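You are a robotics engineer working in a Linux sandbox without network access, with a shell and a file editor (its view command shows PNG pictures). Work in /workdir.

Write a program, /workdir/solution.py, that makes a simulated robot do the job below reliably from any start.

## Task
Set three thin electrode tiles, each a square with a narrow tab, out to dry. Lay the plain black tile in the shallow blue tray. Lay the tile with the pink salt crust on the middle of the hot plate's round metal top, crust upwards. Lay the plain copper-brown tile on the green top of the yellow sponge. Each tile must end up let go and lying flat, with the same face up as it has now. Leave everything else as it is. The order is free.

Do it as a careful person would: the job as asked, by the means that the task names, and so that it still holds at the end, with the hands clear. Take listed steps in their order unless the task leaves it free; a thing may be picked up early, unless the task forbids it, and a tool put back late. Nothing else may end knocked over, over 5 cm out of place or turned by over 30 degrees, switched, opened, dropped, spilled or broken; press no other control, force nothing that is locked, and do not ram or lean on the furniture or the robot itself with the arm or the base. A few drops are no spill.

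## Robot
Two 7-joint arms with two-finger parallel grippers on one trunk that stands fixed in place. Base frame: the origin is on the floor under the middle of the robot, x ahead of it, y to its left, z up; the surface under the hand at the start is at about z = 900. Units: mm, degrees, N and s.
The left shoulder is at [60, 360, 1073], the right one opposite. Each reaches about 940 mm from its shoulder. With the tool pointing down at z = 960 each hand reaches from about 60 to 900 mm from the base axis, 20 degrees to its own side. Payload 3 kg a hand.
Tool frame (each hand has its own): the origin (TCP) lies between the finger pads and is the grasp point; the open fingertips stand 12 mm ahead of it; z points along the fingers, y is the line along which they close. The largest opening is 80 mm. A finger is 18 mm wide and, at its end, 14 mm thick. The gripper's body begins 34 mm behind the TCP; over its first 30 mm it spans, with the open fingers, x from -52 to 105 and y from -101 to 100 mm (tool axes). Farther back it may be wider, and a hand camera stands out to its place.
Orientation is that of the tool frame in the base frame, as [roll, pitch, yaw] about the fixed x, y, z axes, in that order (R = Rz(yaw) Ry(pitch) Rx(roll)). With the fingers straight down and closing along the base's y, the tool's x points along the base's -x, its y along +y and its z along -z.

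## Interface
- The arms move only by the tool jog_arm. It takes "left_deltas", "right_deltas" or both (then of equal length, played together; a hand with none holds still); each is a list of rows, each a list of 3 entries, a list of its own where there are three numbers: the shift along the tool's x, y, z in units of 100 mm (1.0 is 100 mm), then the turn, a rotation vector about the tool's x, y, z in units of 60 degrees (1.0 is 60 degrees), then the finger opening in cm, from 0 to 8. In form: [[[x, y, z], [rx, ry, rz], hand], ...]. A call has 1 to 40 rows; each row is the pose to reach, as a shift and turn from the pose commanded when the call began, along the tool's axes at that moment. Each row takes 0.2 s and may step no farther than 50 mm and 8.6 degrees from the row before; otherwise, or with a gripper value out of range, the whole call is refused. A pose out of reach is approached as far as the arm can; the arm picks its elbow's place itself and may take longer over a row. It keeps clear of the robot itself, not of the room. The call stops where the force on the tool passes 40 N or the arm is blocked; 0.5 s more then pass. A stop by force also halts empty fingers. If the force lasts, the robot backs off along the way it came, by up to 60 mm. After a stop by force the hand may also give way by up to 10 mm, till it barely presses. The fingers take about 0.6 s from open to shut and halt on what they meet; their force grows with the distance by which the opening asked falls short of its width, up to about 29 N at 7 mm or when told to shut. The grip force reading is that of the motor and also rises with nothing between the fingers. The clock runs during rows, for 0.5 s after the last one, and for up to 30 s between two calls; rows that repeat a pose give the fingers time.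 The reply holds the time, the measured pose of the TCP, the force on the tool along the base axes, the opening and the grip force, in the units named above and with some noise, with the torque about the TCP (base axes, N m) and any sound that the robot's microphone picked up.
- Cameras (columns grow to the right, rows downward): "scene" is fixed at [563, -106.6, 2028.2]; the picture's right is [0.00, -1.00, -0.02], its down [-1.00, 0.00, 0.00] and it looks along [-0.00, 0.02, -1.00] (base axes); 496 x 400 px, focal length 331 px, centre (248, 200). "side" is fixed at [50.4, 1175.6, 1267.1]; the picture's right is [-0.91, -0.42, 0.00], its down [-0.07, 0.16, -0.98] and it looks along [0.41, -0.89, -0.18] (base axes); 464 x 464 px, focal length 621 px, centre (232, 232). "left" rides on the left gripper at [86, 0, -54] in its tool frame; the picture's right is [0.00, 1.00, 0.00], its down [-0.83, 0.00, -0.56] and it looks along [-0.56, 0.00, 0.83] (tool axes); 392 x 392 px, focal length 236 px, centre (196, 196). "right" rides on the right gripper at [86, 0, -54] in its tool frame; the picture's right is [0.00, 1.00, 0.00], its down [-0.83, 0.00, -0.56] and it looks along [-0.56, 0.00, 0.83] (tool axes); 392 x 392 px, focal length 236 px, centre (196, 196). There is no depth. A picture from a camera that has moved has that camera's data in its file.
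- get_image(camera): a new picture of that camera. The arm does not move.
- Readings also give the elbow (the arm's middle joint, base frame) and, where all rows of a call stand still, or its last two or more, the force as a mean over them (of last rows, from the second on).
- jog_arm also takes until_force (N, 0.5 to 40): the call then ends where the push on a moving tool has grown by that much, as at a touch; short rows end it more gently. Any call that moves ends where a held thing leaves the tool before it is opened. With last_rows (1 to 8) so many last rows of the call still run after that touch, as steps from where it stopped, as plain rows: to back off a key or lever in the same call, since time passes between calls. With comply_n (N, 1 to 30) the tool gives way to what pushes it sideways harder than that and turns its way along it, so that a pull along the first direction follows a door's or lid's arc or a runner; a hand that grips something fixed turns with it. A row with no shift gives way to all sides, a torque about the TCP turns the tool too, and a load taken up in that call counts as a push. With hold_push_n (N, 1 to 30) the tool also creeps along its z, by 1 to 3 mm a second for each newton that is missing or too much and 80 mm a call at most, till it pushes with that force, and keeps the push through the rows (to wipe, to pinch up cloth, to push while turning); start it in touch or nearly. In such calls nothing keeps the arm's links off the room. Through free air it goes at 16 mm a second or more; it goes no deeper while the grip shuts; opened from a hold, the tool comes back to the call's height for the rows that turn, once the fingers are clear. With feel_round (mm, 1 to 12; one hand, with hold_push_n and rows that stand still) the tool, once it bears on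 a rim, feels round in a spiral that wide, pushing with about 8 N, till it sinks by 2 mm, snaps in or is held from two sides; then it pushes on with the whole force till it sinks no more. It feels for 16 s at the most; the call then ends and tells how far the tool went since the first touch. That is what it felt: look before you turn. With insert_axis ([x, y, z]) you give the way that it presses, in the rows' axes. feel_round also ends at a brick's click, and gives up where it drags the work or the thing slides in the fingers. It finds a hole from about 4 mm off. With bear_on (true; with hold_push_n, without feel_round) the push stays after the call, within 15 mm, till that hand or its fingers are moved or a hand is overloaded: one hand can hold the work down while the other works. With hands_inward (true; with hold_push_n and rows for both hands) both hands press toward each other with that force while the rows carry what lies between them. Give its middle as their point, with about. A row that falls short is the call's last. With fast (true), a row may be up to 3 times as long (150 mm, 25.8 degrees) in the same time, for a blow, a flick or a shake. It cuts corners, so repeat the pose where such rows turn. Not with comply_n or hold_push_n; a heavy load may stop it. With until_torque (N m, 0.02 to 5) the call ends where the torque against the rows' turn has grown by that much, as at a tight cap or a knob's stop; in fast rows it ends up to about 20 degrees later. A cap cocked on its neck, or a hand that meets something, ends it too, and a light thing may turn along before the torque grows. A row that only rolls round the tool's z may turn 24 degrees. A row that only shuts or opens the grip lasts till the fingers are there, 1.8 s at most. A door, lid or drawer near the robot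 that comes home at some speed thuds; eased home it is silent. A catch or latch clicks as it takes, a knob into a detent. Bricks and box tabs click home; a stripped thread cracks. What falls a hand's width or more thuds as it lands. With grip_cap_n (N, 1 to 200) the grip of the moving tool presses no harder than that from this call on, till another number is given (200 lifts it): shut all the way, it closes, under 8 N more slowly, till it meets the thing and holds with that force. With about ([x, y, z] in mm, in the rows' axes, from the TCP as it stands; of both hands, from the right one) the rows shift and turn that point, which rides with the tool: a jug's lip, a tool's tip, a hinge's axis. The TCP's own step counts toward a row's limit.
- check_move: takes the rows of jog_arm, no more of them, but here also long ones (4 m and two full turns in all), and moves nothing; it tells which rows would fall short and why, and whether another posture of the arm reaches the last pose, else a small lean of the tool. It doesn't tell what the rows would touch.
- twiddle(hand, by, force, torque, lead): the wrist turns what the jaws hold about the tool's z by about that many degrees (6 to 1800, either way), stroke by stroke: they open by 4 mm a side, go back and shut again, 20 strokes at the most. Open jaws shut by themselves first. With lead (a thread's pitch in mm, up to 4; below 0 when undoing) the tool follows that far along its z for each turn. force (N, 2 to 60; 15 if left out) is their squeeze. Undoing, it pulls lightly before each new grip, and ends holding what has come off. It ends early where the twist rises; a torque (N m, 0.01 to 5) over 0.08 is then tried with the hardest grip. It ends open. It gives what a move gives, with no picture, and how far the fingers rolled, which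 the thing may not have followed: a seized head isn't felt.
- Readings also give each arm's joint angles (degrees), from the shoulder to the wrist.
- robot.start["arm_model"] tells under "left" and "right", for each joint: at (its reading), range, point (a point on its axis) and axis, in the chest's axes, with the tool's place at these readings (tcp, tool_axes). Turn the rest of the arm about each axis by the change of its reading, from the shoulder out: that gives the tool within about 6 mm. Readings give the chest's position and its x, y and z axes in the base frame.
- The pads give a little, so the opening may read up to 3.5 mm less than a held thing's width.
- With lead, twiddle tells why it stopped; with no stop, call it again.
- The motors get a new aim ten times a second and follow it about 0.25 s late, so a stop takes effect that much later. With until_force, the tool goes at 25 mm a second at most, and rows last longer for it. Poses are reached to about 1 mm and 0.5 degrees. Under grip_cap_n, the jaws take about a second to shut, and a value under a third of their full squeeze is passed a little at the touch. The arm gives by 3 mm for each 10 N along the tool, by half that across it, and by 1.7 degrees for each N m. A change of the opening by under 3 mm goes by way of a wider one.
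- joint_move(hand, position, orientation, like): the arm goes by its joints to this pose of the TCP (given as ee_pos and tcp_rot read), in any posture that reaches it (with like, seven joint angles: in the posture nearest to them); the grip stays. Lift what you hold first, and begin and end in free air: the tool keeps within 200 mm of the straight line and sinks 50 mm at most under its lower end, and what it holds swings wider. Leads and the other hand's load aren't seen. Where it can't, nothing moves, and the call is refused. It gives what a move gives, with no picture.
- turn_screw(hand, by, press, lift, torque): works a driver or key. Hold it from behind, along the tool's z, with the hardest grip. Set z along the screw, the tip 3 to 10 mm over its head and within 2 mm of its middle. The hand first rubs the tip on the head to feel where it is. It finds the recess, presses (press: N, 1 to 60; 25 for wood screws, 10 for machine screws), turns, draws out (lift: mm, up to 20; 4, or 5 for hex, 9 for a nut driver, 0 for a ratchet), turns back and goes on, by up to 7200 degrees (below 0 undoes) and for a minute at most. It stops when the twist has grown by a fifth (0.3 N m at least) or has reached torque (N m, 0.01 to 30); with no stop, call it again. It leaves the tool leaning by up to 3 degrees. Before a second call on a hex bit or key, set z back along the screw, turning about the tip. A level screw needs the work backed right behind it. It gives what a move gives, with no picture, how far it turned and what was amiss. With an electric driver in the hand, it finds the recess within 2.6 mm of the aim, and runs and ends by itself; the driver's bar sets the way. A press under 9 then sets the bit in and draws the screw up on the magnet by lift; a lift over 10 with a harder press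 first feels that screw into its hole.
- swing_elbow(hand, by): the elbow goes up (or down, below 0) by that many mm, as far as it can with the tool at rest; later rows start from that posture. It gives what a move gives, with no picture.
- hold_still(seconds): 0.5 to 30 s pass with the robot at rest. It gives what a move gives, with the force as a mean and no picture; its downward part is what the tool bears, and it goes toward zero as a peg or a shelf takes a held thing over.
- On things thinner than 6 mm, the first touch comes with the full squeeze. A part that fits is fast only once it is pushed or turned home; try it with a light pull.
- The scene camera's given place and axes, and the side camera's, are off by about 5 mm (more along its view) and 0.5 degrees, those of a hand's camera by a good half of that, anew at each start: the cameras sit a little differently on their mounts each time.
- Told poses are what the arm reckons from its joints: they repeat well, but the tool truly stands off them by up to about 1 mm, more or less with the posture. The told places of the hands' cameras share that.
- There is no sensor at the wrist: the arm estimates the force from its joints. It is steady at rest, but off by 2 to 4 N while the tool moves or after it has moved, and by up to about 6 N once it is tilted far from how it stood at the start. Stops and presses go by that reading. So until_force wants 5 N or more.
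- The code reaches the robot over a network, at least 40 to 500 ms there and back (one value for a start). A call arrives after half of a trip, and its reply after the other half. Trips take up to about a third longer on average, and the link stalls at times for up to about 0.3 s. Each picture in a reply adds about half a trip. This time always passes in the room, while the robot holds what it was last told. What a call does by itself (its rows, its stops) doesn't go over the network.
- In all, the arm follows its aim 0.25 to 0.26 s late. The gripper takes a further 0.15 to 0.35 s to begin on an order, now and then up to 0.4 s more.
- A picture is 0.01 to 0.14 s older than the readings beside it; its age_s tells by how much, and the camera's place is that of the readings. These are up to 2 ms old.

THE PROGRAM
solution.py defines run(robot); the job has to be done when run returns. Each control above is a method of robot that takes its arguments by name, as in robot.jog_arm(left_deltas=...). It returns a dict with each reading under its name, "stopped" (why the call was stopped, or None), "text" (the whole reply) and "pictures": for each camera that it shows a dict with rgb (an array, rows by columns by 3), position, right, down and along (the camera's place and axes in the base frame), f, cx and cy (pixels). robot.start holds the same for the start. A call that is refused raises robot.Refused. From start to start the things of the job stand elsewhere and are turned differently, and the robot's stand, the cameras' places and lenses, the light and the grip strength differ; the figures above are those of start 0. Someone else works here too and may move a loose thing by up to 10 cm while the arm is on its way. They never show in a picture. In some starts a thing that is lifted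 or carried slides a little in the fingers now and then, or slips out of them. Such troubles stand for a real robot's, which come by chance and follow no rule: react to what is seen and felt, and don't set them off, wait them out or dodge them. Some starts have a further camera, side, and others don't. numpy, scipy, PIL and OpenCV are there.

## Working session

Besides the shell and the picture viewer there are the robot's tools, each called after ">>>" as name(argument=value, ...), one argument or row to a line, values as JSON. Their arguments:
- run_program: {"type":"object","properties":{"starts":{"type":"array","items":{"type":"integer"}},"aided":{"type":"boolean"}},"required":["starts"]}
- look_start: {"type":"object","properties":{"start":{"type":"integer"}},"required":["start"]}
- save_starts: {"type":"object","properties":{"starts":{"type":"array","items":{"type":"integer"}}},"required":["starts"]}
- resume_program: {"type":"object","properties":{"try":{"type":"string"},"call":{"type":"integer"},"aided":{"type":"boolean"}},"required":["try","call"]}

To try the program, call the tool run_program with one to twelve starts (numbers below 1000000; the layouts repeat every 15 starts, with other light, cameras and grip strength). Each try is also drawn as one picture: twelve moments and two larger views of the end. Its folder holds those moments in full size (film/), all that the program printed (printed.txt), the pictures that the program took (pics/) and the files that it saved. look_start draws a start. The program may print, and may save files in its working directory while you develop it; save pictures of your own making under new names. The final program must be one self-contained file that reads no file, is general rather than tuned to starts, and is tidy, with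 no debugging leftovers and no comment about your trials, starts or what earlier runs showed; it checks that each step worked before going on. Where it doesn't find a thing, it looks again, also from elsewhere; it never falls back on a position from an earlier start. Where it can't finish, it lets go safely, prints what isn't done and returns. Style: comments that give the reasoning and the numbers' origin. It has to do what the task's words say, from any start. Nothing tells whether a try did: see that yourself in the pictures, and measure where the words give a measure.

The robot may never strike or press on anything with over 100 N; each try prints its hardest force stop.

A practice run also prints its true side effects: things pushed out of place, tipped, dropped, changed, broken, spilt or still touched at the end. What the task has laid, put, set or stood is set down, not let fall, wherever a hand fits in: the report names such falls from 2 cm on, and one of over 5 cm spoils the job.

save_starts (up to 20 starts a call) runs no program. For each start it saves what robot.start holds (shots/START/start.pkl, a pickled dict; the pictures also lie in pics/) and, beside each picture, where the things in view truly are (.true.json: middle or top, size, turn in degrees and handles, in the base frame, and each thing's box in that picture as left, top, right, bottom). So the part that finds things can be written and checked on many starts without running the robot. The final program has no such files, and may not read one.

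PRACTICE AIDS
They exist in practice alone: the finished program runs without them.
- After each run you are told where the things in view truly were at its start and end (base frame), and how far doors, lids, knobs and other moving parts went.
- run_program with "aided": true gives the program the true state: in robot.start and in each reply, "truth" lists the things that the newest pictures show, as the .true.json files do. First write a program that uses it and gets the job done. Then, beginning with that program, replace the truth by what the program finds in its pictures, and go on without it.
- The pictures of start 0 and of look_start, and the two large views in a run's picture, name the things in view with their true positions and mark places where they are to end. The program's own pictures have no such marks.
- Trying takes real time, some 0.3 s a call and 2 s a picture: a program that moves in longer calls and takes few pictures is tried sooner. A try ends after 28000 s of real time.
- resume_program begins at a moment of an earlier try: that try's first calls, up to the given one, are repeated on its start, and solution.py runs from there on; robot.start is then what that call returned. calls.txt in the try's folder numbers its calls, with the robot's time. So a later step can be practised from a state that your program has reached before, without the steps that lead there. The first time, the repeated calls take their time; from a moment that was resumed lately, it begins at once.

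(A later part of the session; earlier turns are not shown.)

View /tmp/m0.png

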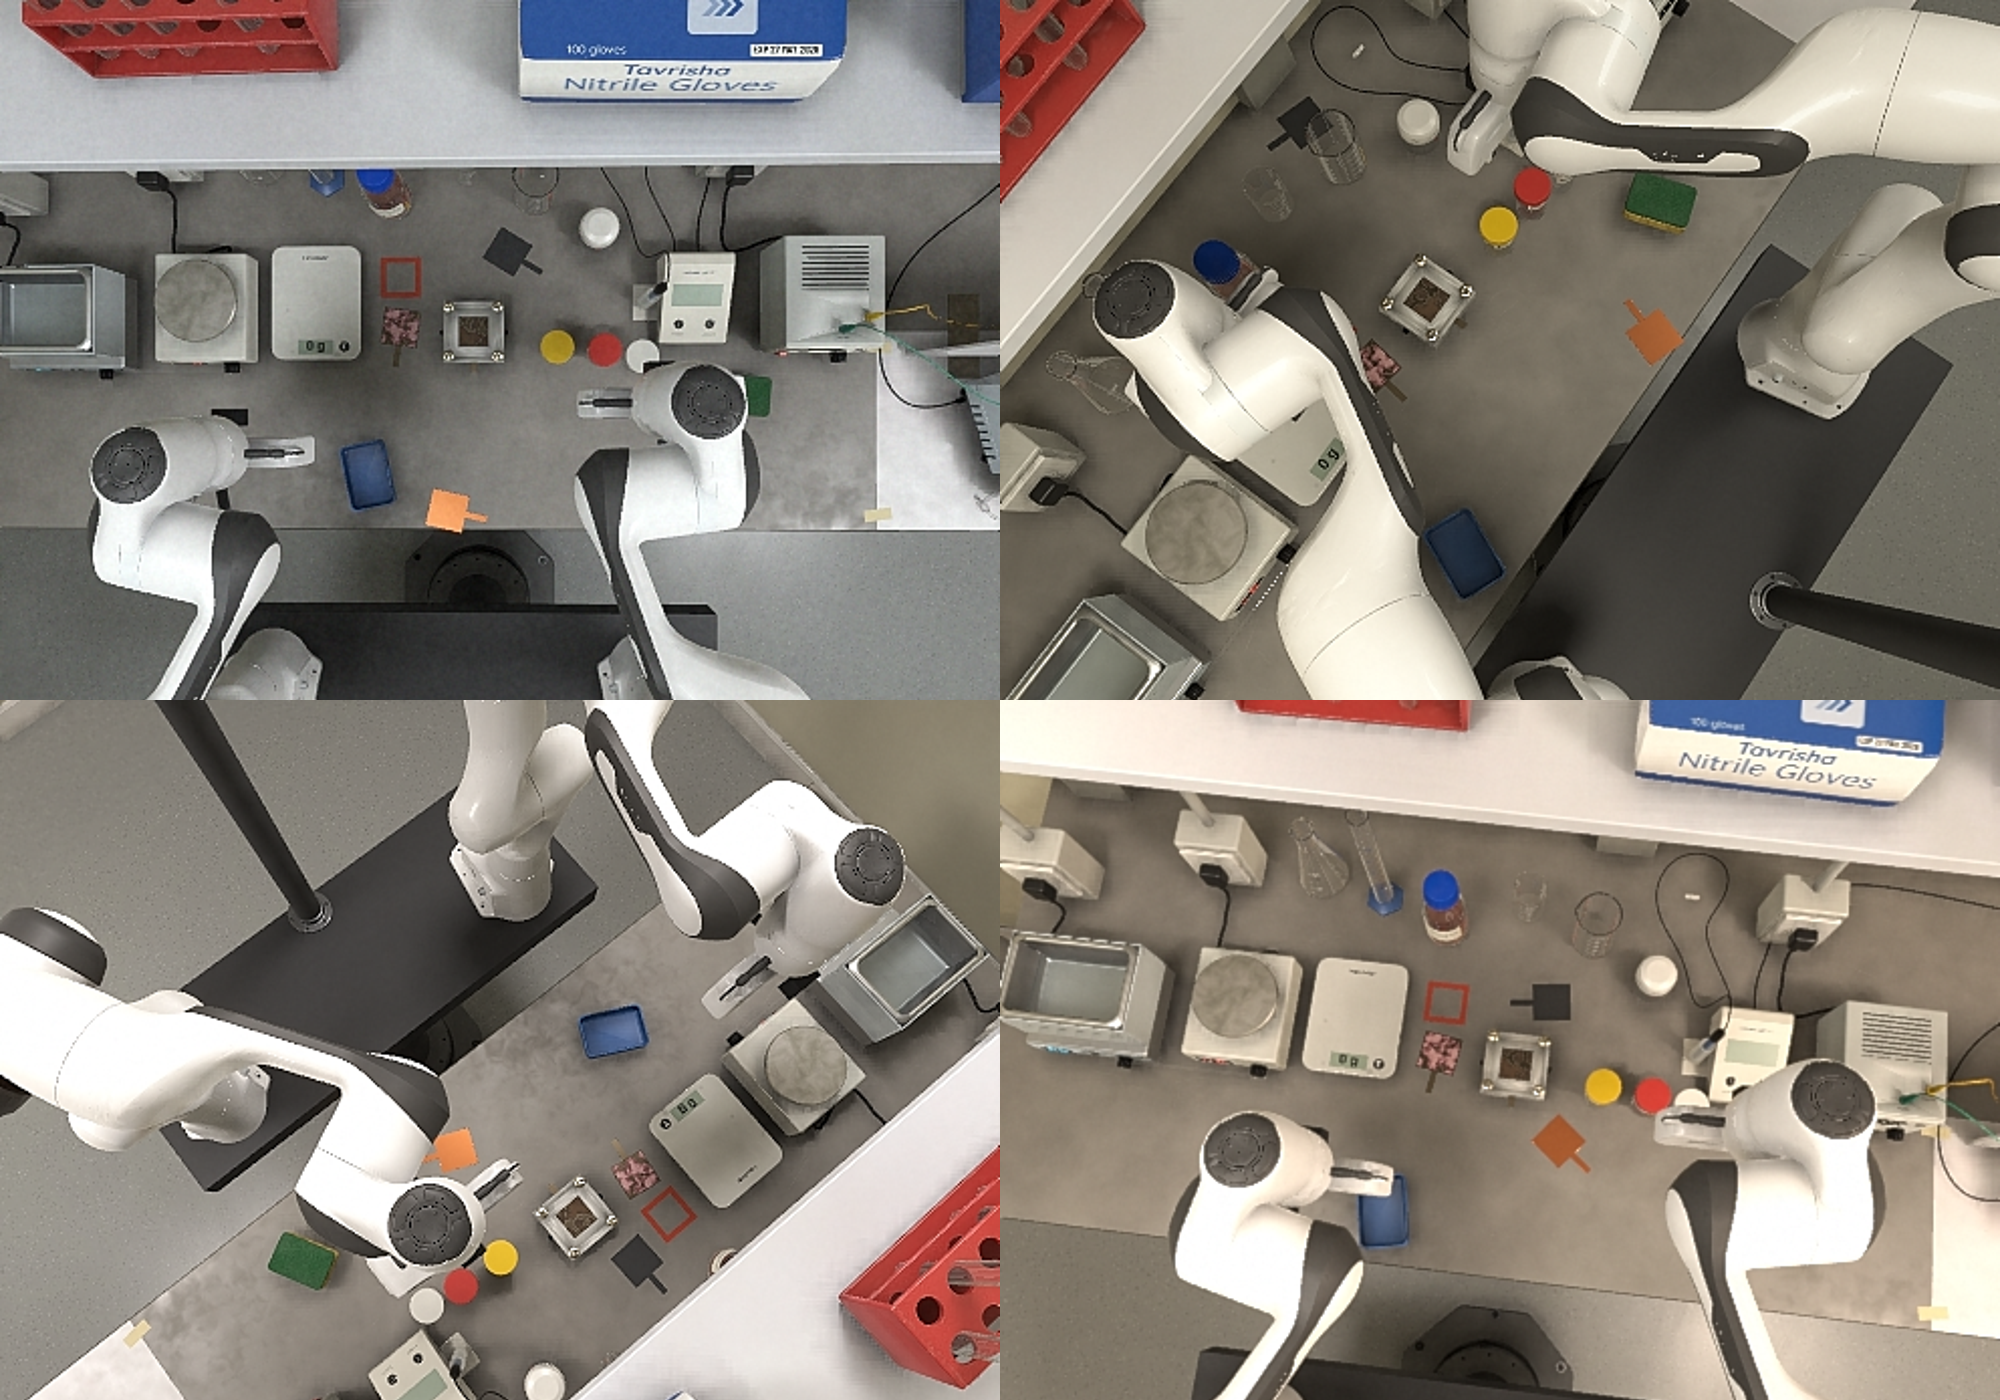

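View /tmp/m1.png

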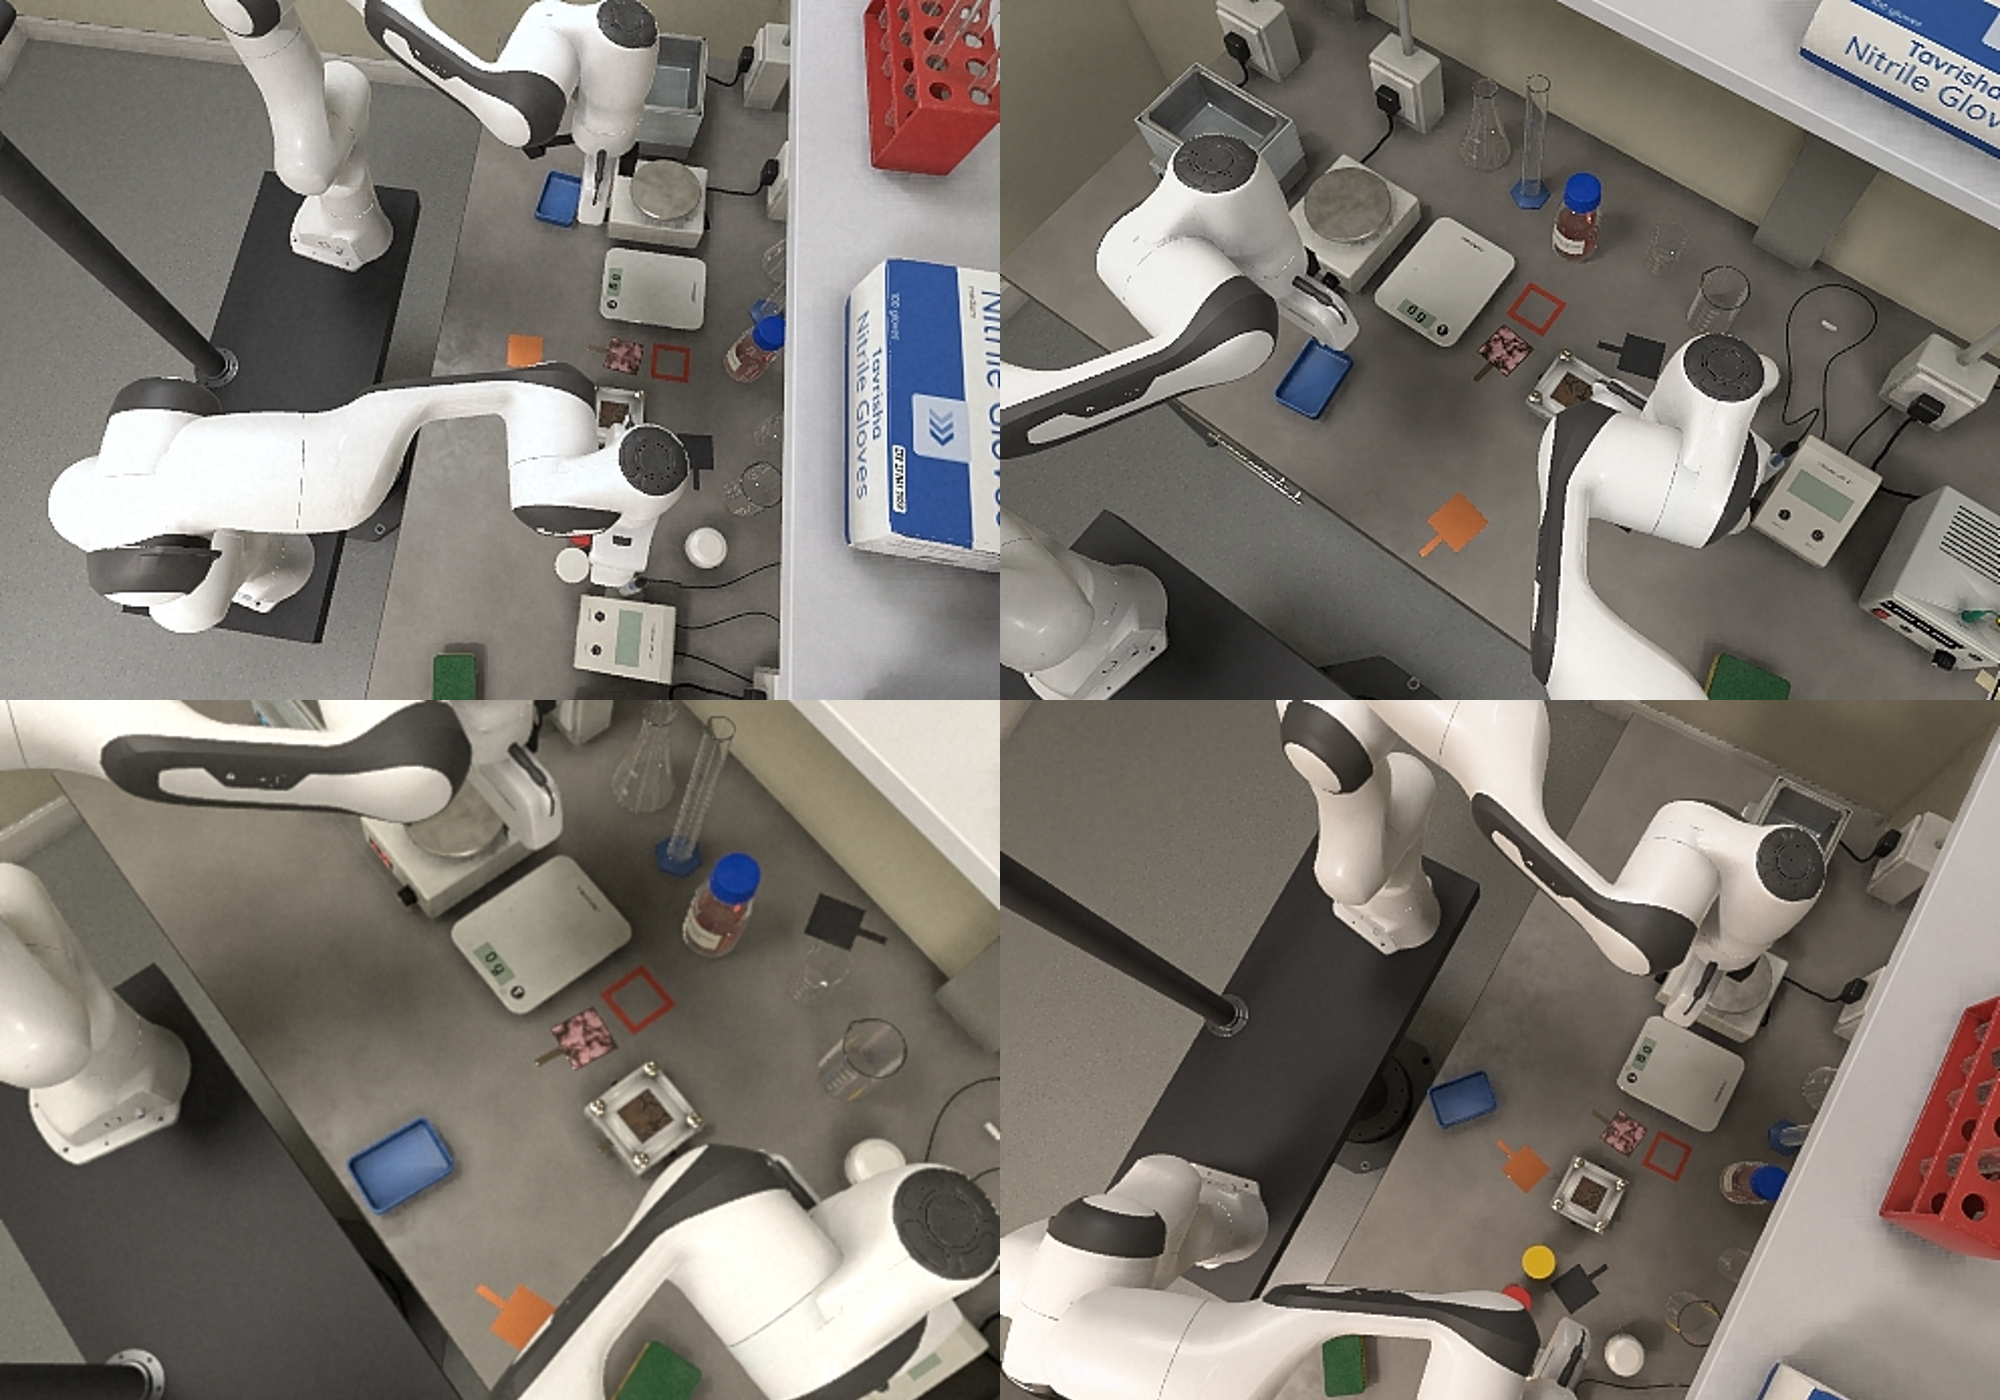

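```bash
cd /workdir; python3 -c "
from PIL import Image
W=Image.new('RGB',(1568,1568))
for i,(s,c) in enumerate([(0,'left'),(0,'right'),(1,'left'),(6,'right')]):
    im=Image.open(f'shots/{s}/pics/000_{c}.png').convert('RGB').resize((784,784),Image.BICUBIC)
    W.paste(im,((i%2)*784,(i//2)*784))
W.save('/tmp/a.png')
W=Image.new('RGB',(1856,928))
for i,s in enumerate([0,1]):
    im=Image.open(f'shots/{s}/pics/000_side.png').convert('RGB').resize((928,928),Image.BICUBIC)
    W.paste(im,(i*928,0))
W.save('/tmp/b.png')
"
```

```text
(no output)
```

View /tmp/a.png

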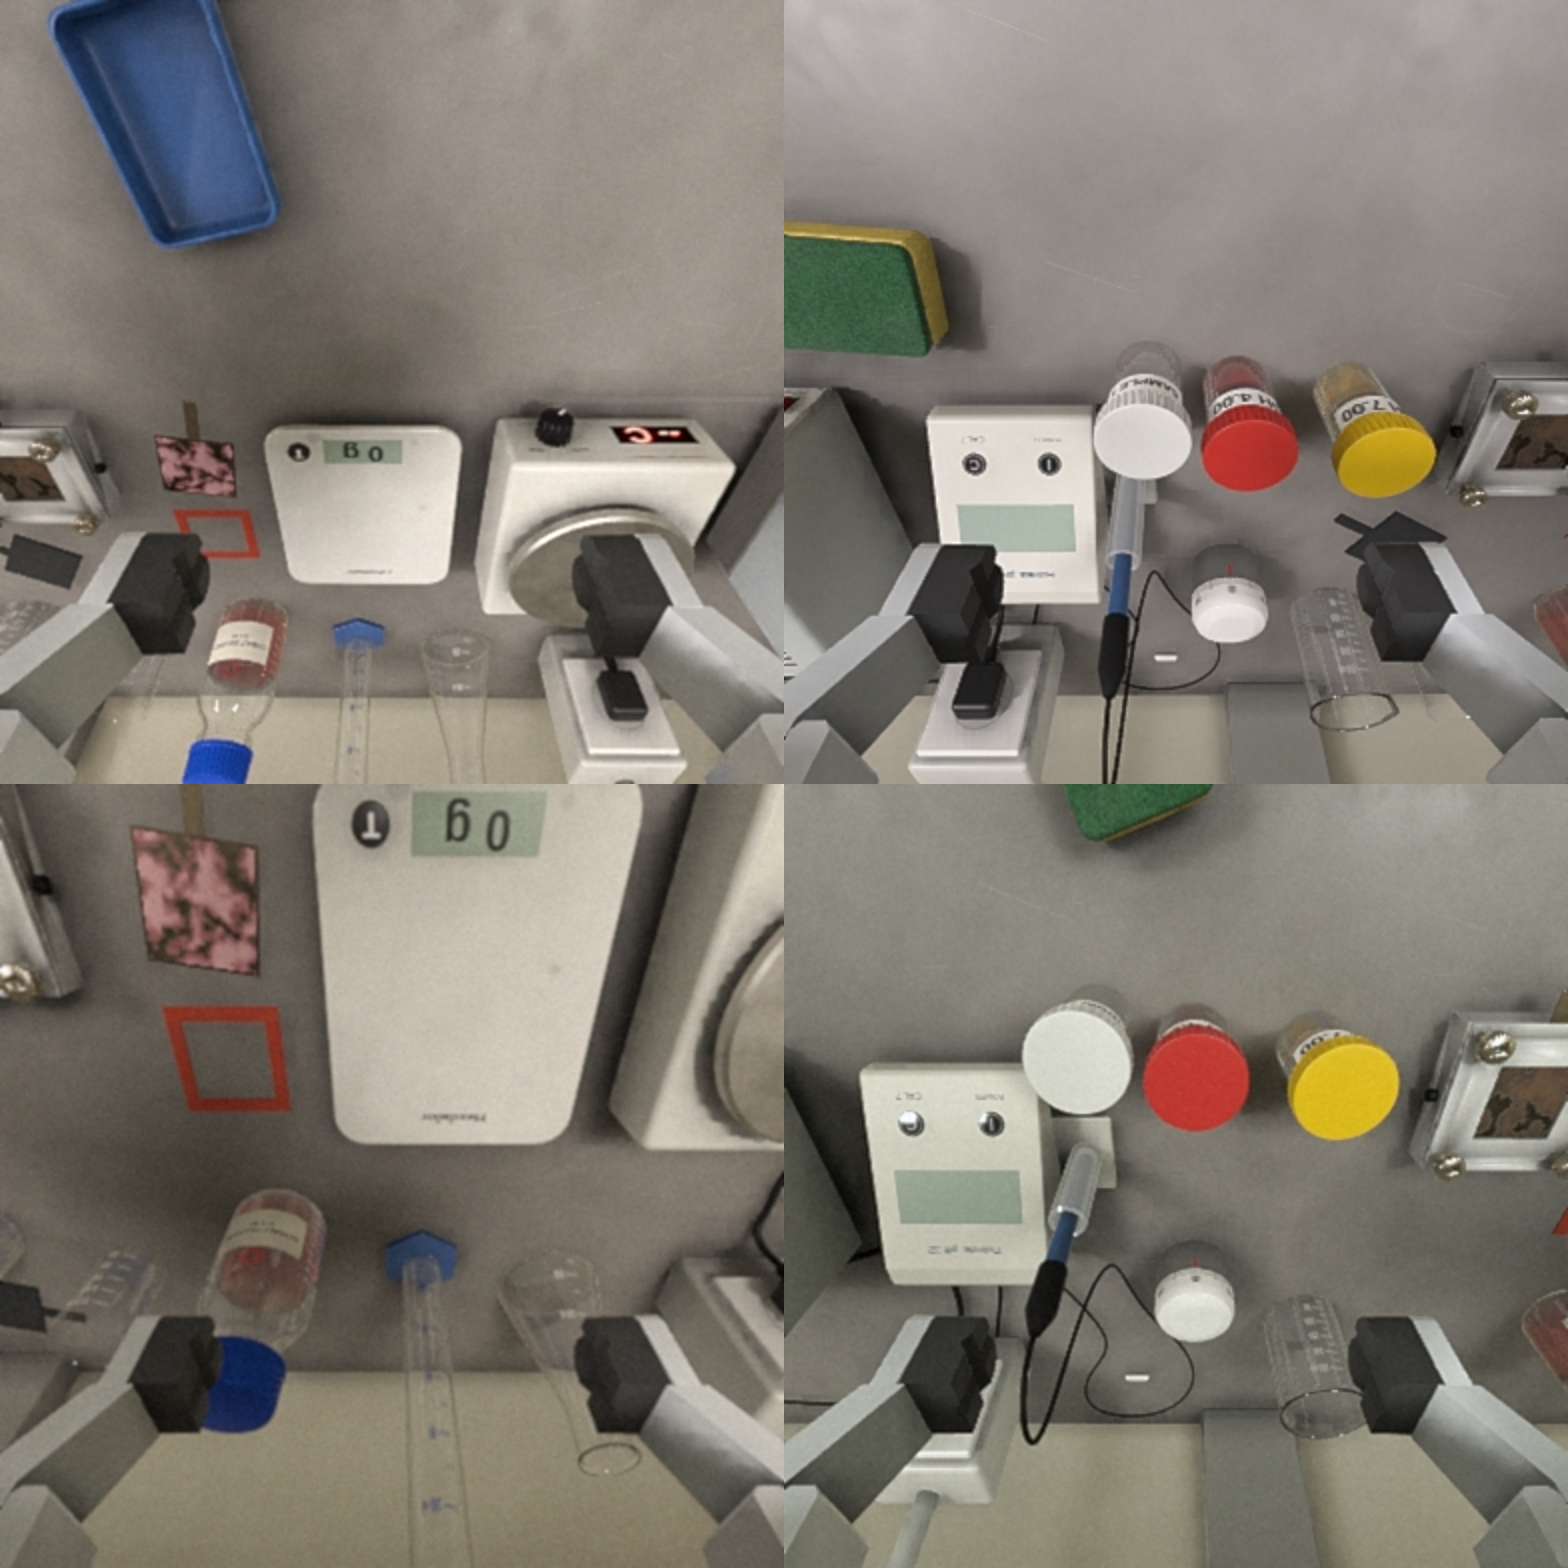

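View /tmp/b.png

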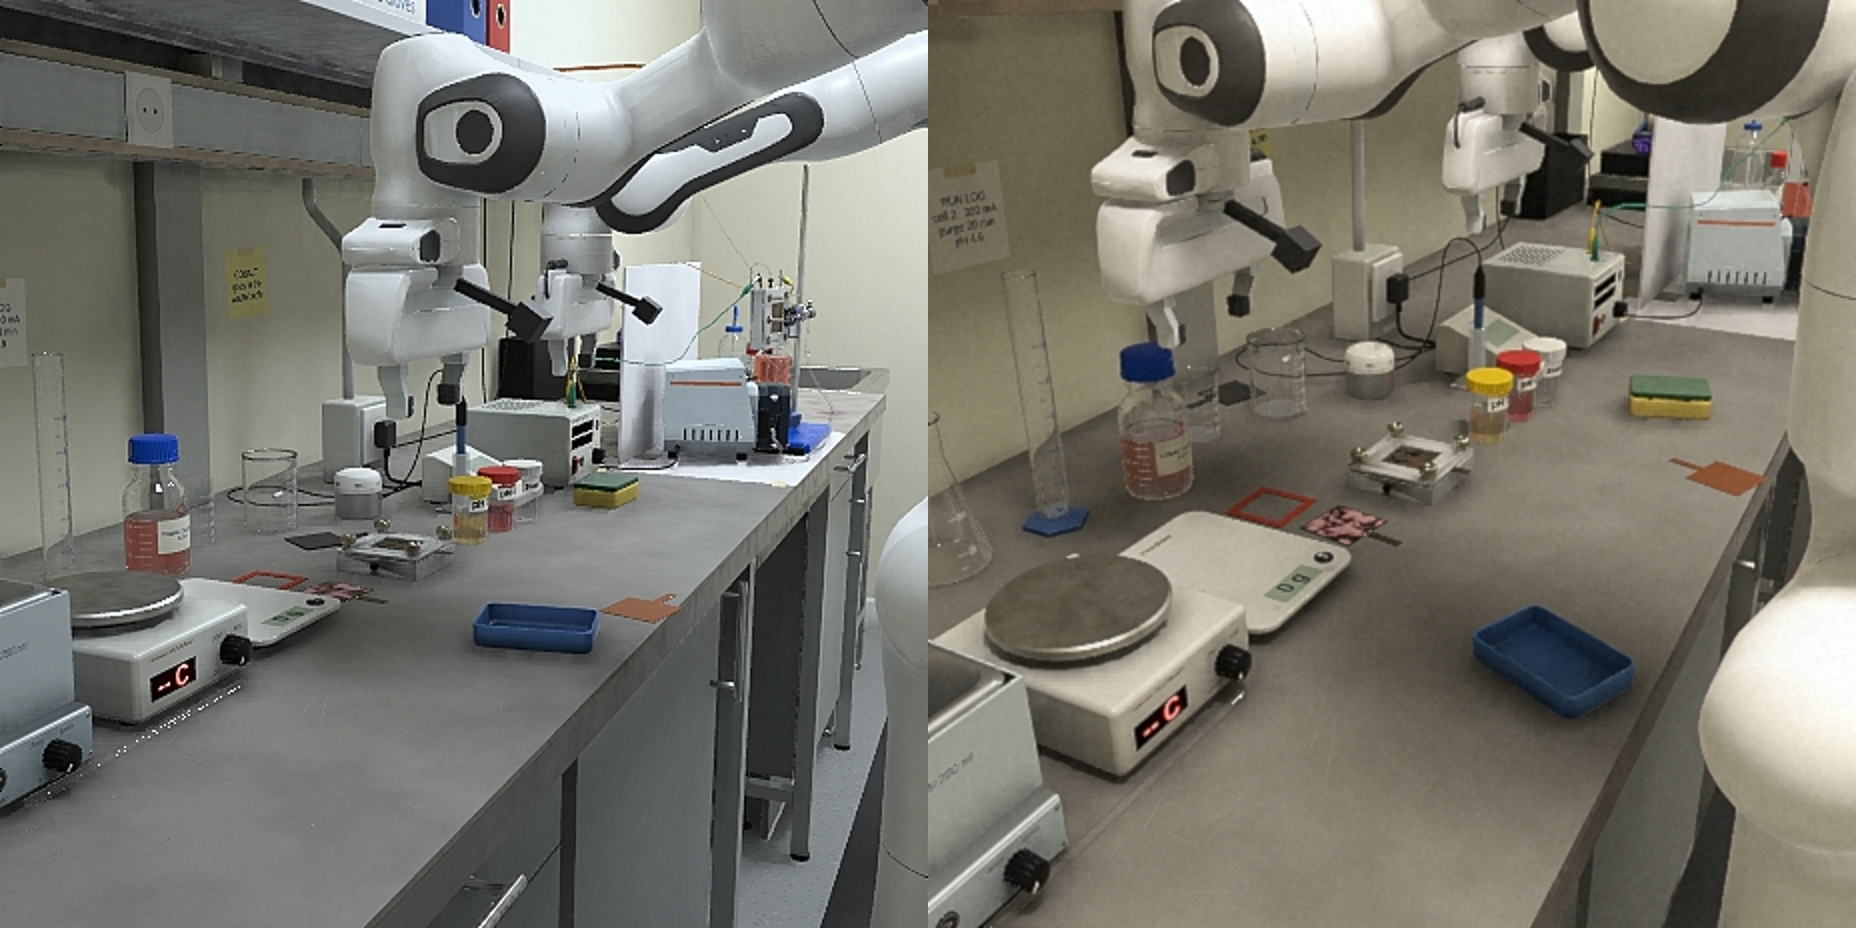

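```bash
cd /workdir; cat > names.py <<'E'
import json,glob,pickle,collections
N=collections.defaultdict(list)
OFF={}
for s in range(20):
    T={}
    for f in glob.glob(f'shots/{s}/pics/*.true.json'):
        for t in json.load(open(f))['things']: T[t['name']]=t
    c=T['salt-crusted titanium electrode']['centre']
    off=(round((c[0]-677)/50)*50,round((c[1]-87)/50)*50); OFF[s]=off
    for n,t in T.items():
        c=t.get('centre',t.get('top'))
        N[n].append((s,(c[0]-off[0],c[1]-off[1],c[2]),t.get('size')))
for n,v in N.items():
    print(n,len(v),set(x[1] for x in v) if len(set(x[1] for x in v))<6 else 'var',v[0][2])
print(OFF)
E
python3 names.py
```

```text
graphite electrode 20 var [62.0, 99.0, 3.0]
parts tray 20 var [110.0, 75.0, 22.0]
salt-crusted titanium electrode 20 {(677.0, 87.0, 900.0), (677.0, 88.0, 900.0)} [62.0, 99.0, 1.0]
hot plate 20 {(730.0, 400.0, 980.0), (723.0, 400.0, 940.0)} [120.0, 120.0]
copper electrode 20 var [62.0, 99.0, 1.0]
sponge 20 var None
white screw cap 20 {(640.0, -308.0, 971.0)} [52.0, 52.0, 14.0]
red screw cap 20 {(650.0, -250.0, 971.0)} [52.0, 52.0, 14.0]
sample jar 16 {(640.0, -308.0, 937.0)} [44.0, 44.0, 75.0]
yellow screw cap 20 {(655.0, -175.0, 971.0)} [52.0, 52.0, 14.0]
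red buffer jar 20 {(650.0, -250.0, 937.0)} [44.0, 44.0, 75.0]
meter probe 18 {(735.0, -324.0, 985.0)} [16.0, 16.0, 150.0]
yellow buffer jar 18 {(655.0, -175.0, 937.0)} [44.0, 44.0, 75.0]
meter power key 5 {(695.0, -375.0, 934.0)} None
calibration key 2 {(695.0, -425.0, 934.0)} None
heat knob 12 {(626.0, 360.0, 932.0)} None
blue bottle cap 2 {(910.0, 100.0, 1040.0)} [54.0, 51.0, 26.0]
bench scale 6 {(735.0, 225.0, 909.0)} [150.0, 190.0, 18.0]
bench scale tare button 8 {(661.0, 176.0, 919.0)} None
thumb nut 11 {(725.0, -80.0, 933.0), (645.0, 0.0, 933.0), (645.0, -80.0, 933.0)} [18.0, 18.0, 14.0]
dial 4 {(850.0, -245.0, 948.0)} None
tube fitting 4 {(685.0, -90.0, 912.0)} [14.0, 9.0, 9.0]
acidity meter 1 {(735.0, -380.0, 940.0)} [150.0, 140.0, 81.0]
kitchen timer 2 {(850.0, -245.0, 917.0)} [62.0, 62.0, 34.0]
large beaker 1 {(920.0, -140.0, 947.0)} [75.0, 71.0, 95.0]
{0: (0, 0), 1: (-150, 0), 2: (-50, 50), 3: (0, 50), 4: (-50, 0), 5: (0, 0), 6: (-150, -100), 7: (-50, 50), 8: (-100, -50), 9: (-100, 50), 10: (-50, 50), 11: (-50, 50), 12: (-50, -50), 13: (-50, 0), 14: (-150, 100), 15: (0, 0), 16: (-150, 0), 17: (-50, 50), 18: (0, 50), 19: (-50, 0)}
```

```bash
mkdir -p /workdir/dev; cd /workdir/dev; cat > xlib.py <<'E'
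import numpy as np, pickle, time
from scipy.spatial.transform import Rotation as Rot
def pose(r,h):
    return np.array(r[h+'_ee_pos'],float), Rot.from_euler('xyz',r[h+'_tcp_rot'],degrees=True).as_matrix()
def down(yaw,tilt=0):
    # yaw: direction of tool x in base; tilt about tool y
    R=Rot.from_euler('xyz',[180,0,yaw],degrees=True).as_matrix()
    return R@Rot.from_euler('y',tilt,degrees=True).as_matrix()
class A:
    def __init__(s,robot):
        s.r=robot; s.last=robot.start; s.cmd={h:pose(robot.start,h) for h in('left','right')}; s.g={'left':80,'right':80}; s.pics=[]
    def rows(s,h,p,R,g,step=40,astep=8,hold=0):
        p0,R0=s.cmd[h]; d=R0.T@(np.array(p,float)-p0); w=Rot.from_matrix(R0.T@R).as_rotvec(degrees=True)
        n=int(max(1,np.ceil(np.linalg.norm(d)/step),np.ceil(np.linalg.norm(w)/astep)))
        rows=[[list(map(float,d*k/n/100)),list(map(float,w*k/n/60)),g/10] for k in range(1,n+1)]
        return rows+[rows[-1]]*hold
    def go(s,h,p,R=None,g=None,step=40,hold=0,show=True,**kw):
        R=s.cmd[h][1] if R is None else R
        if g is not None: s.g[h]=g
        t=time.time()
        r=s.r.jog_arm(**{h+'_deltas':s.rows(h,p,R,s.g[h],step,hold=hold)},**kw)
        s.last=r; s.cmd[h]=(np.array(p,float),R)
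        if r['stopped'] or np.linalg.norm(pose(r,h)[0]-p)>8: s.cmd[h]=pose(r,h)
        if show: print(h,'->',np.round(p,1),'got',r[h+'_ee_pos'],r[h+'_tcp_rot'],'F',r[h+'_ft_force'],'gap',r[h+'_finger_gap'],r[h+'_gripper_force'],'q',r[h+'_joint angles'],r['stopped'],list(r.get('pictures',{})),'t',r['time_s'],round(time.time()-t,1))
        return r
    def pic(s,c):
        r=s.r.get_image(camera=c); s.pics.append((c,r)); return r
    def save(s,n='pics.pkl'): pickle.dump(s.pics,open(n,'wb'))
def truth(r,name):
    t=r['truth']; t=t['things'] if isinstance(t,dict) and 'things' in t else t
    for x in t:
        if name in x['name']: return x
E
cat > e1.py <<'E'
def run(robot):
    a=A(robot)
    print(type(robot.start['truth']), str(robot.start['truth'])[:300])
    print([m for m in dir(robot) if not m.startswith('_')])
    r=a.go('left',[450,150,1100],down(180))
    print(r['text'])
    print(robot.check_move(left_deltas=a.rows('left',[900,0,920],down(180),80,step=200))['text'])
    print(robot.check_move(left_deltas=a.rows('left',[800,100,920],down(180),80,step=200)))
    # right hand looks at left hand
    a.go('right',[450,-230,1120],down(180))
    a.go('right',[450,-180,1120],down(-90,0))
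    a.go('right',[450,-120,1120],down(-90,-50))
    a.pic('right')
    for yaw in (135,90,45,0):
        a.go('left',[450,150,1100],down(yaw)); a.pic('right')
    a.pic('side')
    a.go('left',[450,150,1100],down(0),g=0,hold=3); a.pic('right'); a.pic('left')
    a.save()
E
cat xlib.py e1.py > ../solution.py
```

```text
(no output)
```

>>> run_program(
  starts=[0],
  aided=true,
)

```text
start 0: the program ran to its end; ended at 22 s after 19 calls; force stops 0; side effects: none; picture: runs/002_start0/film.png
truly, at the start (base frame, mm): graphite electrode middle [812.0, -112.0, 901.0], turned -32.0 degrees; parts tray middle [446.0, 138.0, 911.0], turned 12.0 degrees; salt-crusted titanium electrode middle [677.0, 88.0, 900.0], turned -98.0 degrees; hot plate top [730.0, 400.0, 980.0], turned -90.0 degrees; copper electrode middle [381.0, -12.0, 900.0], turned -12.0 degrees; sponge middle [579.0, -477.0, 916.0]; white screw cap middle [640.0, -308.0, 971.0], turned -90.0 degrees; red screw cap middle [650.0, -250.0, 971.0], turned -90.0 degrees; sample jar middle [640.0, -308.0, 937.0], turned -90.0 degrees; yellow screw cap middle [655.0, -175.0, 971.0], turned -90.0 degrees; red buffer jar middle [650.0, -250.0, 937.0], turned -90.0 degrees; meter probe middle [735.0, -324.0, 985.0], turned -90.0 degrees; yellow buffer jar middle [655.0, -175.0, 937.0], turned -90.0 degrees; meter power key middle [695.0, -375.0, 934.0], slid to -0.0 (shut 0.0, open 2.0); calibration key middle [695.0, -425.0, 934.0], slid to -0.0 (shut 0.0, open 2.0); heat knob middle [626.0, 360.0, 932.0], turned to 0.0 degrees (shut 0.0, open 270.0)
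truly, at the end (base frame, mm): graphite electrode middle [812.0, -112.0, 901.0], turned -32.0 degrees; parts tray middle [446.0, 138.0, 911.0], turned 12.0 degrees; salt-crusted titanium electrode middle [677.0, 88.0, 900.0], turned -98.0 degrees; hot plate top [730.0, 400.0, 980.0], turned -90.0 degrees; copper electrode middle [381.0, -12.0, 900.0], turned -12.0 degrees; sponge middle [579.0, -477.0, 916.0]; yellow screw cap middle [655.0, -175.0, 971.0], turned -90.0 degrees; thumb nut middle [645.0, -80.0, 933.0], turned -90.0 degrees; red screw cap middle [650.0, -250.0, 971.0], turned -90.0 degrees; bench scale tare button middle [661.0, 176.0, 919.0], slid to -0.0 (shut 0.0, open 2.0); yellow buffer jar middle [655.0, -175.0, 937.0], turned -90.0 degrees; thumb nut middle [645.0, 0.0, 933.0], turned -90.0 degrees; red buffer jar middle [650.0, -250.0, 937.0], turned -90.0 degrees; white screw cap middle [640.0, -308.0, 971.0], turned -90.0 degrees; stained titanium electrode middle [666.0, -40.0, 922.0], turned -90.0 degrees; cell window frame middle [685.0, -40.0, 924.0], turned -90.0 degrees
truly, parts that move: meter power key slides from 0 (shut) to 2 (open) mm: -0 at the start, -0 to -0 on the way, -0 at the end; calibration key slides from 0 (shut) to 2 (open) mm: -0 at the start, -0 to -0 on the way, -0 at the end; heat knob turns from 0 (shut) to 270 (open) degrees: 0 at the start, 0 to 0 on the way, 0 at the end; bench scale tare button slides from 0 (shut) to 2 (open) mm: -0 at the start, -0 to -0 on the way, -0 at the end
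 [655.0, -175.0, 971.0], 'size': [52.0, 52.0, 14.0], 'yaw': -90.0, 'tilt': 0, 'foot_top_z': [964.0, 978.0]}, {'name': 'red buffer jar', 'centre': [650.0, -250.0, 937.0], 'size': [44.0, 44.0, 75.0], 'yaw': -90.0, 'tilt': 0, 'foot_top_z': [900.0, 975.0]}, {'name': 'meter probe', 'centre': [735.0, -324.0, 985.0], 'size': [16.0, 16.0, 150.0], 'yaw': -90.0, 'tilt': 0, 'foot_top_z': [910.0, 1060.0]}, {'name': 'yellow buffer jar', 'centre': [655.0, -175.0, 937.0], 'size': [44.0, 44.0, 75.0], 'yaw': -90.0, 'tilt': 0, 'foot_top_z': [900.0, 975.0]}, {'name': 'meter power key', 'centre': [695.0, -375.0, 934.0], 'handles': [[695.0, -375.0, 935.0]], 'moves': 'slides', 'axis': [0.37, 0.0, -0.93], 'now': -0.0, 'shut_open': [0.0, 2.0]}, {'name': 'calibration key', 'centre': [695.0, -425.0, 934.0], 'handles': [[695.0, -425.0, 935.0]], 'moves': 'slides', 'axis': [0.37, 0.0, -0.93], 'now': -0.0, 'shut_open': [0.0, 2.0]}, {'name': 'bench scale tare button', 'centre': [661.0, 176.0, 919.0], 'handles': [[661.0, 176.0, 921.0]], 'moves': 'slides', 'axis': [0.0, 0.0, -1.0], 'now': -0.0, 'shut_open': [0.0, 2.0]}], 'pictures': {}}
right -> [ 450 -230 1120] got [449.8, -229.6, 1119.7] [180.0, 0.2, 180.0] F [1.3, -0.6, 1.5] gap 80.0 0.0 q [8.8, -26.4, 8.6, 138.0, 4.0, 68.0, 15.0] None [] t 3.3 0.8
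right -> [ 450 -180 1120] got [450.0, -179.7, 1120.3] [-179.9, -0.2, -90.0] F [0.3, -1.9, 2.2] gap 80.0 0.1 q [25.7, -22.6, -0.7, 134.8, -0.5, 67.7, -64.7] None [] t 6.5 1.8
right -> [ 450 -120 1120] got [450.4, -120.2, 1119.6] [-179.8, 50.0, -90.1] F [1.2, 0.3, 1.0] gap 80.0 0.1 q [40.7, -26.0, -20.4, 145.7, 51.1, 50.5, -100.1] None [] t 8.6 1.3
left -> [ 450  150 1100] got [449.8, 149.8, 1100.4] [-179.9, 0.0, 134.9] F [-2.2, -0.3, 1.2] gap 80.0 0.0 q [19.0, -19.6, 8.5, 134.9, 3.2, 64.6, -19.4] None [] t 11.0 1.0
left -> [ 450  150 1100] got [449.8, 149.8, 1100.5] [-180.0, -0.1, 89.9] F [-0.6, 1.9, -0.3] gap 80.0 0.0 q [25.1, -19.4, 2.9, 134.9, 1.0, 64.6, -62.6] None [] t 13.3 1.0
left -> [ 450  150 1100] got [449.7, 149.7, 1100.5] [180.0, -0.2, 44.9] F [-0.1, 0.9, -1.5] gap 80.0 0.1 q [31.2, -19.5, -2.6, 135.0, -1.1, 64.4, -105.8] None [] t 15.6 1.1
left -> [ 450  150 1100] got [449.8, 149.8, 1100.3] [-179.9, -0.3, -0.1] F [-1.9, 0.3, 0.5] gap 80.0 0.0 q [37.3, -19.7, -8.2, 135.1, -3.3, 64.3, -149.1] None [] t 17.9 1.1
left -> [ 450  150 1100] got [449.8, 149.9, 1100.3] [-179.9, -0.2, 0.1] F [-1.4, -0.4, 0.7] gap 0.0 22.4 q [37.3, -19.7, -8.2, 135.1, -3.2, 64.3, -148.9] None [] t 20.9 1.1
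```

```bash
cd /workdir/runs/002_start0; ls . pics; cut -c1-900 printed.txt | head -30; cat calls.txt | cut -c1-150 | head; python3 -c "
from PIL import Image
import glob
fs=sorted(glob.glob('pics/*right.png')+glob.glob('pics/*left.png'))
fs=[f for f in fs if '000_' not in f]
print(fs)
W=Image.new('RGB',(1568,784))
for i,f in enumerate(fs[:8]): W.paste(Image.open(f),((i%4)*392,(i//4)*392))
W.save('/tmp/a.png')"
```

```text
.:
calls.txt
film
film.png
pics
pics.pkl
printed.txt
solution.py

pics:
000_left.json
000_left.png
000_right.json
000_right.png
000_scene.json
000_scene.png
000_side.json
000_side.png
008_right.json
008_right.png
010_right.json
010_right.png
013_right.json
013_right.png
015_right.json
015_right.png
017_right.json
017_right.png
018_side.json
018_side.png
021_right.json
021_right.png
022_left.json
022_left.png
<class 'list'> [{'name': 'graphite electrode', 'centre': [812.0, -112.0, 901.0], 'size': [62.0, 99.0, 3.0], 'yaw': -32.0, 'tilt': 0, 'foot_top_z': [900.0, 903.0]}, {'name': 'parts tray', 'centre': [446.0, 138.0, 911.0], 'size': [110.0, 75.0, 22.0], 'yaw': 12.0, 'tilt': 0, 'foot_top_z': [900.0, 922.0]}, {'name': 's
['Refused', 'start']
left -> [ 450  150 1100] got [449.8, 149.9, 1100.5] [179.9, 0.1, -179.9] F [-0.5, 1.4, -0.7] gap 80.0 0.0 q [12.6, -20.1, 14.5, 134.9, 5.3, 64.7, 24.1] None [] t 1.3 0.8
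time_s: 1.3
left_ee_pos: [449.8, 149.9, 1100.5]
left_tcp_rot: [179.9, 0.1, -179.9]
left_ft_force: [-0.5, 1.4, -0.7]
left_torque: [-0.1, -0.02, -0.03]
left_finger_gap: 80.0
left_gripper_force: 0.0
left_joint angles: [12.6, -20.1, 14.5, 134.9, 5.3, 64.7, 24.1]
left_elbow: [23.0, 347.0, 1397.1]
right_ee_pos: [566.0, -289.1, 1116.3]
right_tcp_rot: [179.9, 0.1, 180.0]
right_ft_force: [0.0, -0.4, -0.1]
right_torque: [0.04, -0.01, -0.06]
right_finger_gap: 80.0
right_gripper_force: 0.0
right_joint angles: [4.3, -8.2, 3.4, 121.2, 0.6, 66.9, 7.5]
right_elbow: [96.1, -351.9, 1397.0]
left joints allow a turn about the tool's z of: [240.0, -100.0]
chest position: [-0.1, 0.3, 1073.1]
chest axes: [[1.0, 0.0, 0.0], [0.0, 1.0, -0.0002], [0.0, 0.0002, 1.0]]
left hand would fall short: row 3 (row 3: the arm is stretched; short by 122.0 mm and 0.0 degrees; no clear posture reaches the last pose from here)
{'stopped': None, 'text': 'every row is in reach', 'every row is in reach': '', 'truth': [{'name': 'graphite electrode', 'centre': [812.0, -112.0, 901.0], 'size': [62.0, 99.0, 3.0], 'yaw': -32.0, 'tilt': 0, 'foot_top_z': [900.0, 903.0]}, {'name': 'parts tray', 'centre': [446.0, 138.0, 911.0], 'size': [110.0, 75.0, 22.0], 'yaw': 12.0, 'tilt': 0, 'foot_top_z': [900.0, 922.0]}, {'name': 'salt-crusted titanium electrode', 'centre': [677.0, 88.0, 900.0], 'size': [62.0, 99.0, 1.0], 'yaw': -98.0, 'tilt': 0, 'foot_top_z': [900.0, 901.0]}, {'name': 'hot plate', 'top': [730.0, 400.0, 980.0], 'size': [120.0, 120.0], 'yaw': -90.0}, {'name': 'copper electrode', 'centre': [381.0, -12.0, 900.0], 'size': [62.0, 99.0, 1.0], 'yaw': -12.0, 'tilt': 0, 'foot_top_z': [900.0, 901.0]}, {'name': 'sponge', 'centre': [579.0, -477.0, 916.0], 'corners': [[612.0, -435.0, 903.0], [553.0, -430.0, 917.0], [546.0, -519.0
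right -> [ 450 -230 1120] got [449.8, -229.6, 1119.7] [180.0, 0.2, 180.0] F [1.3, -0.6, 1.5] gap 80.0 0.0 q [8.8, -26.4, 8.6, 138.0, 4.0, 68.0, 15.0] None [] t 3.3 0.8
right -> [ 450 -180 1120] got [450.0, -179.7, 1120.3] [-179.9, -0.2, -90.0] F [0.3, -1.9, 2.2] gap 80.0 0.1 q [25.7, -22.6, -0.7, 134.8, -0.5, 67.7, -64.7] None [] t 6.5 1.8
right -> [ 450 -120 1120] got [450.4, -120.2, 1119.6] [-179.8, 50.0, -90.1] F [1.2, 0.3, 1.0] gap 80.0 0.1 q [40.7, -26.0, -20.4, 145.7, 51.1, 50.5, -100.1] None [] t 8.6 1.3
left -> [ 450  150 1100] got [449.8, 149.8, 1100.4] [-179.9, 0.0, 134.9] F [-2.2, -0.3, 1.2] gap 80.0 0.0 q [19.0, -19.6, 8.5, 134.9, 3.2, 64.6, -19.4] None [] t 11.0 1.0
left -> [ 450  150 1100] got [449.8, 149.8, 1100.5] [-180.0, -0.1, 89.9] F [-0.6, 1.9, -0.3] gap 80.0 0.0 q [25.1, -19.4, 2.9, 134.9, 1.0, 64.6, -62.6] None [] t 13.3 1.0
1 1.3 s jog_arm
2 1.5 s check_move
3 1.8 s check_move
4 3.3 s jog_arm
5 6.5 s jog_arm
6 8.6 s jog_arm
7 8.9 s get_image
8 11.0 s jog_arm
9 11.2 s get_image
10 13.3 s jog_arm
['pics/008_right.png', 'pics/010_right.png', 'pics/013_right.png', 'pics/015_right.png', 'pics/017_right.png', 'pics/021_right.png', 'pics/022_left.png']
```

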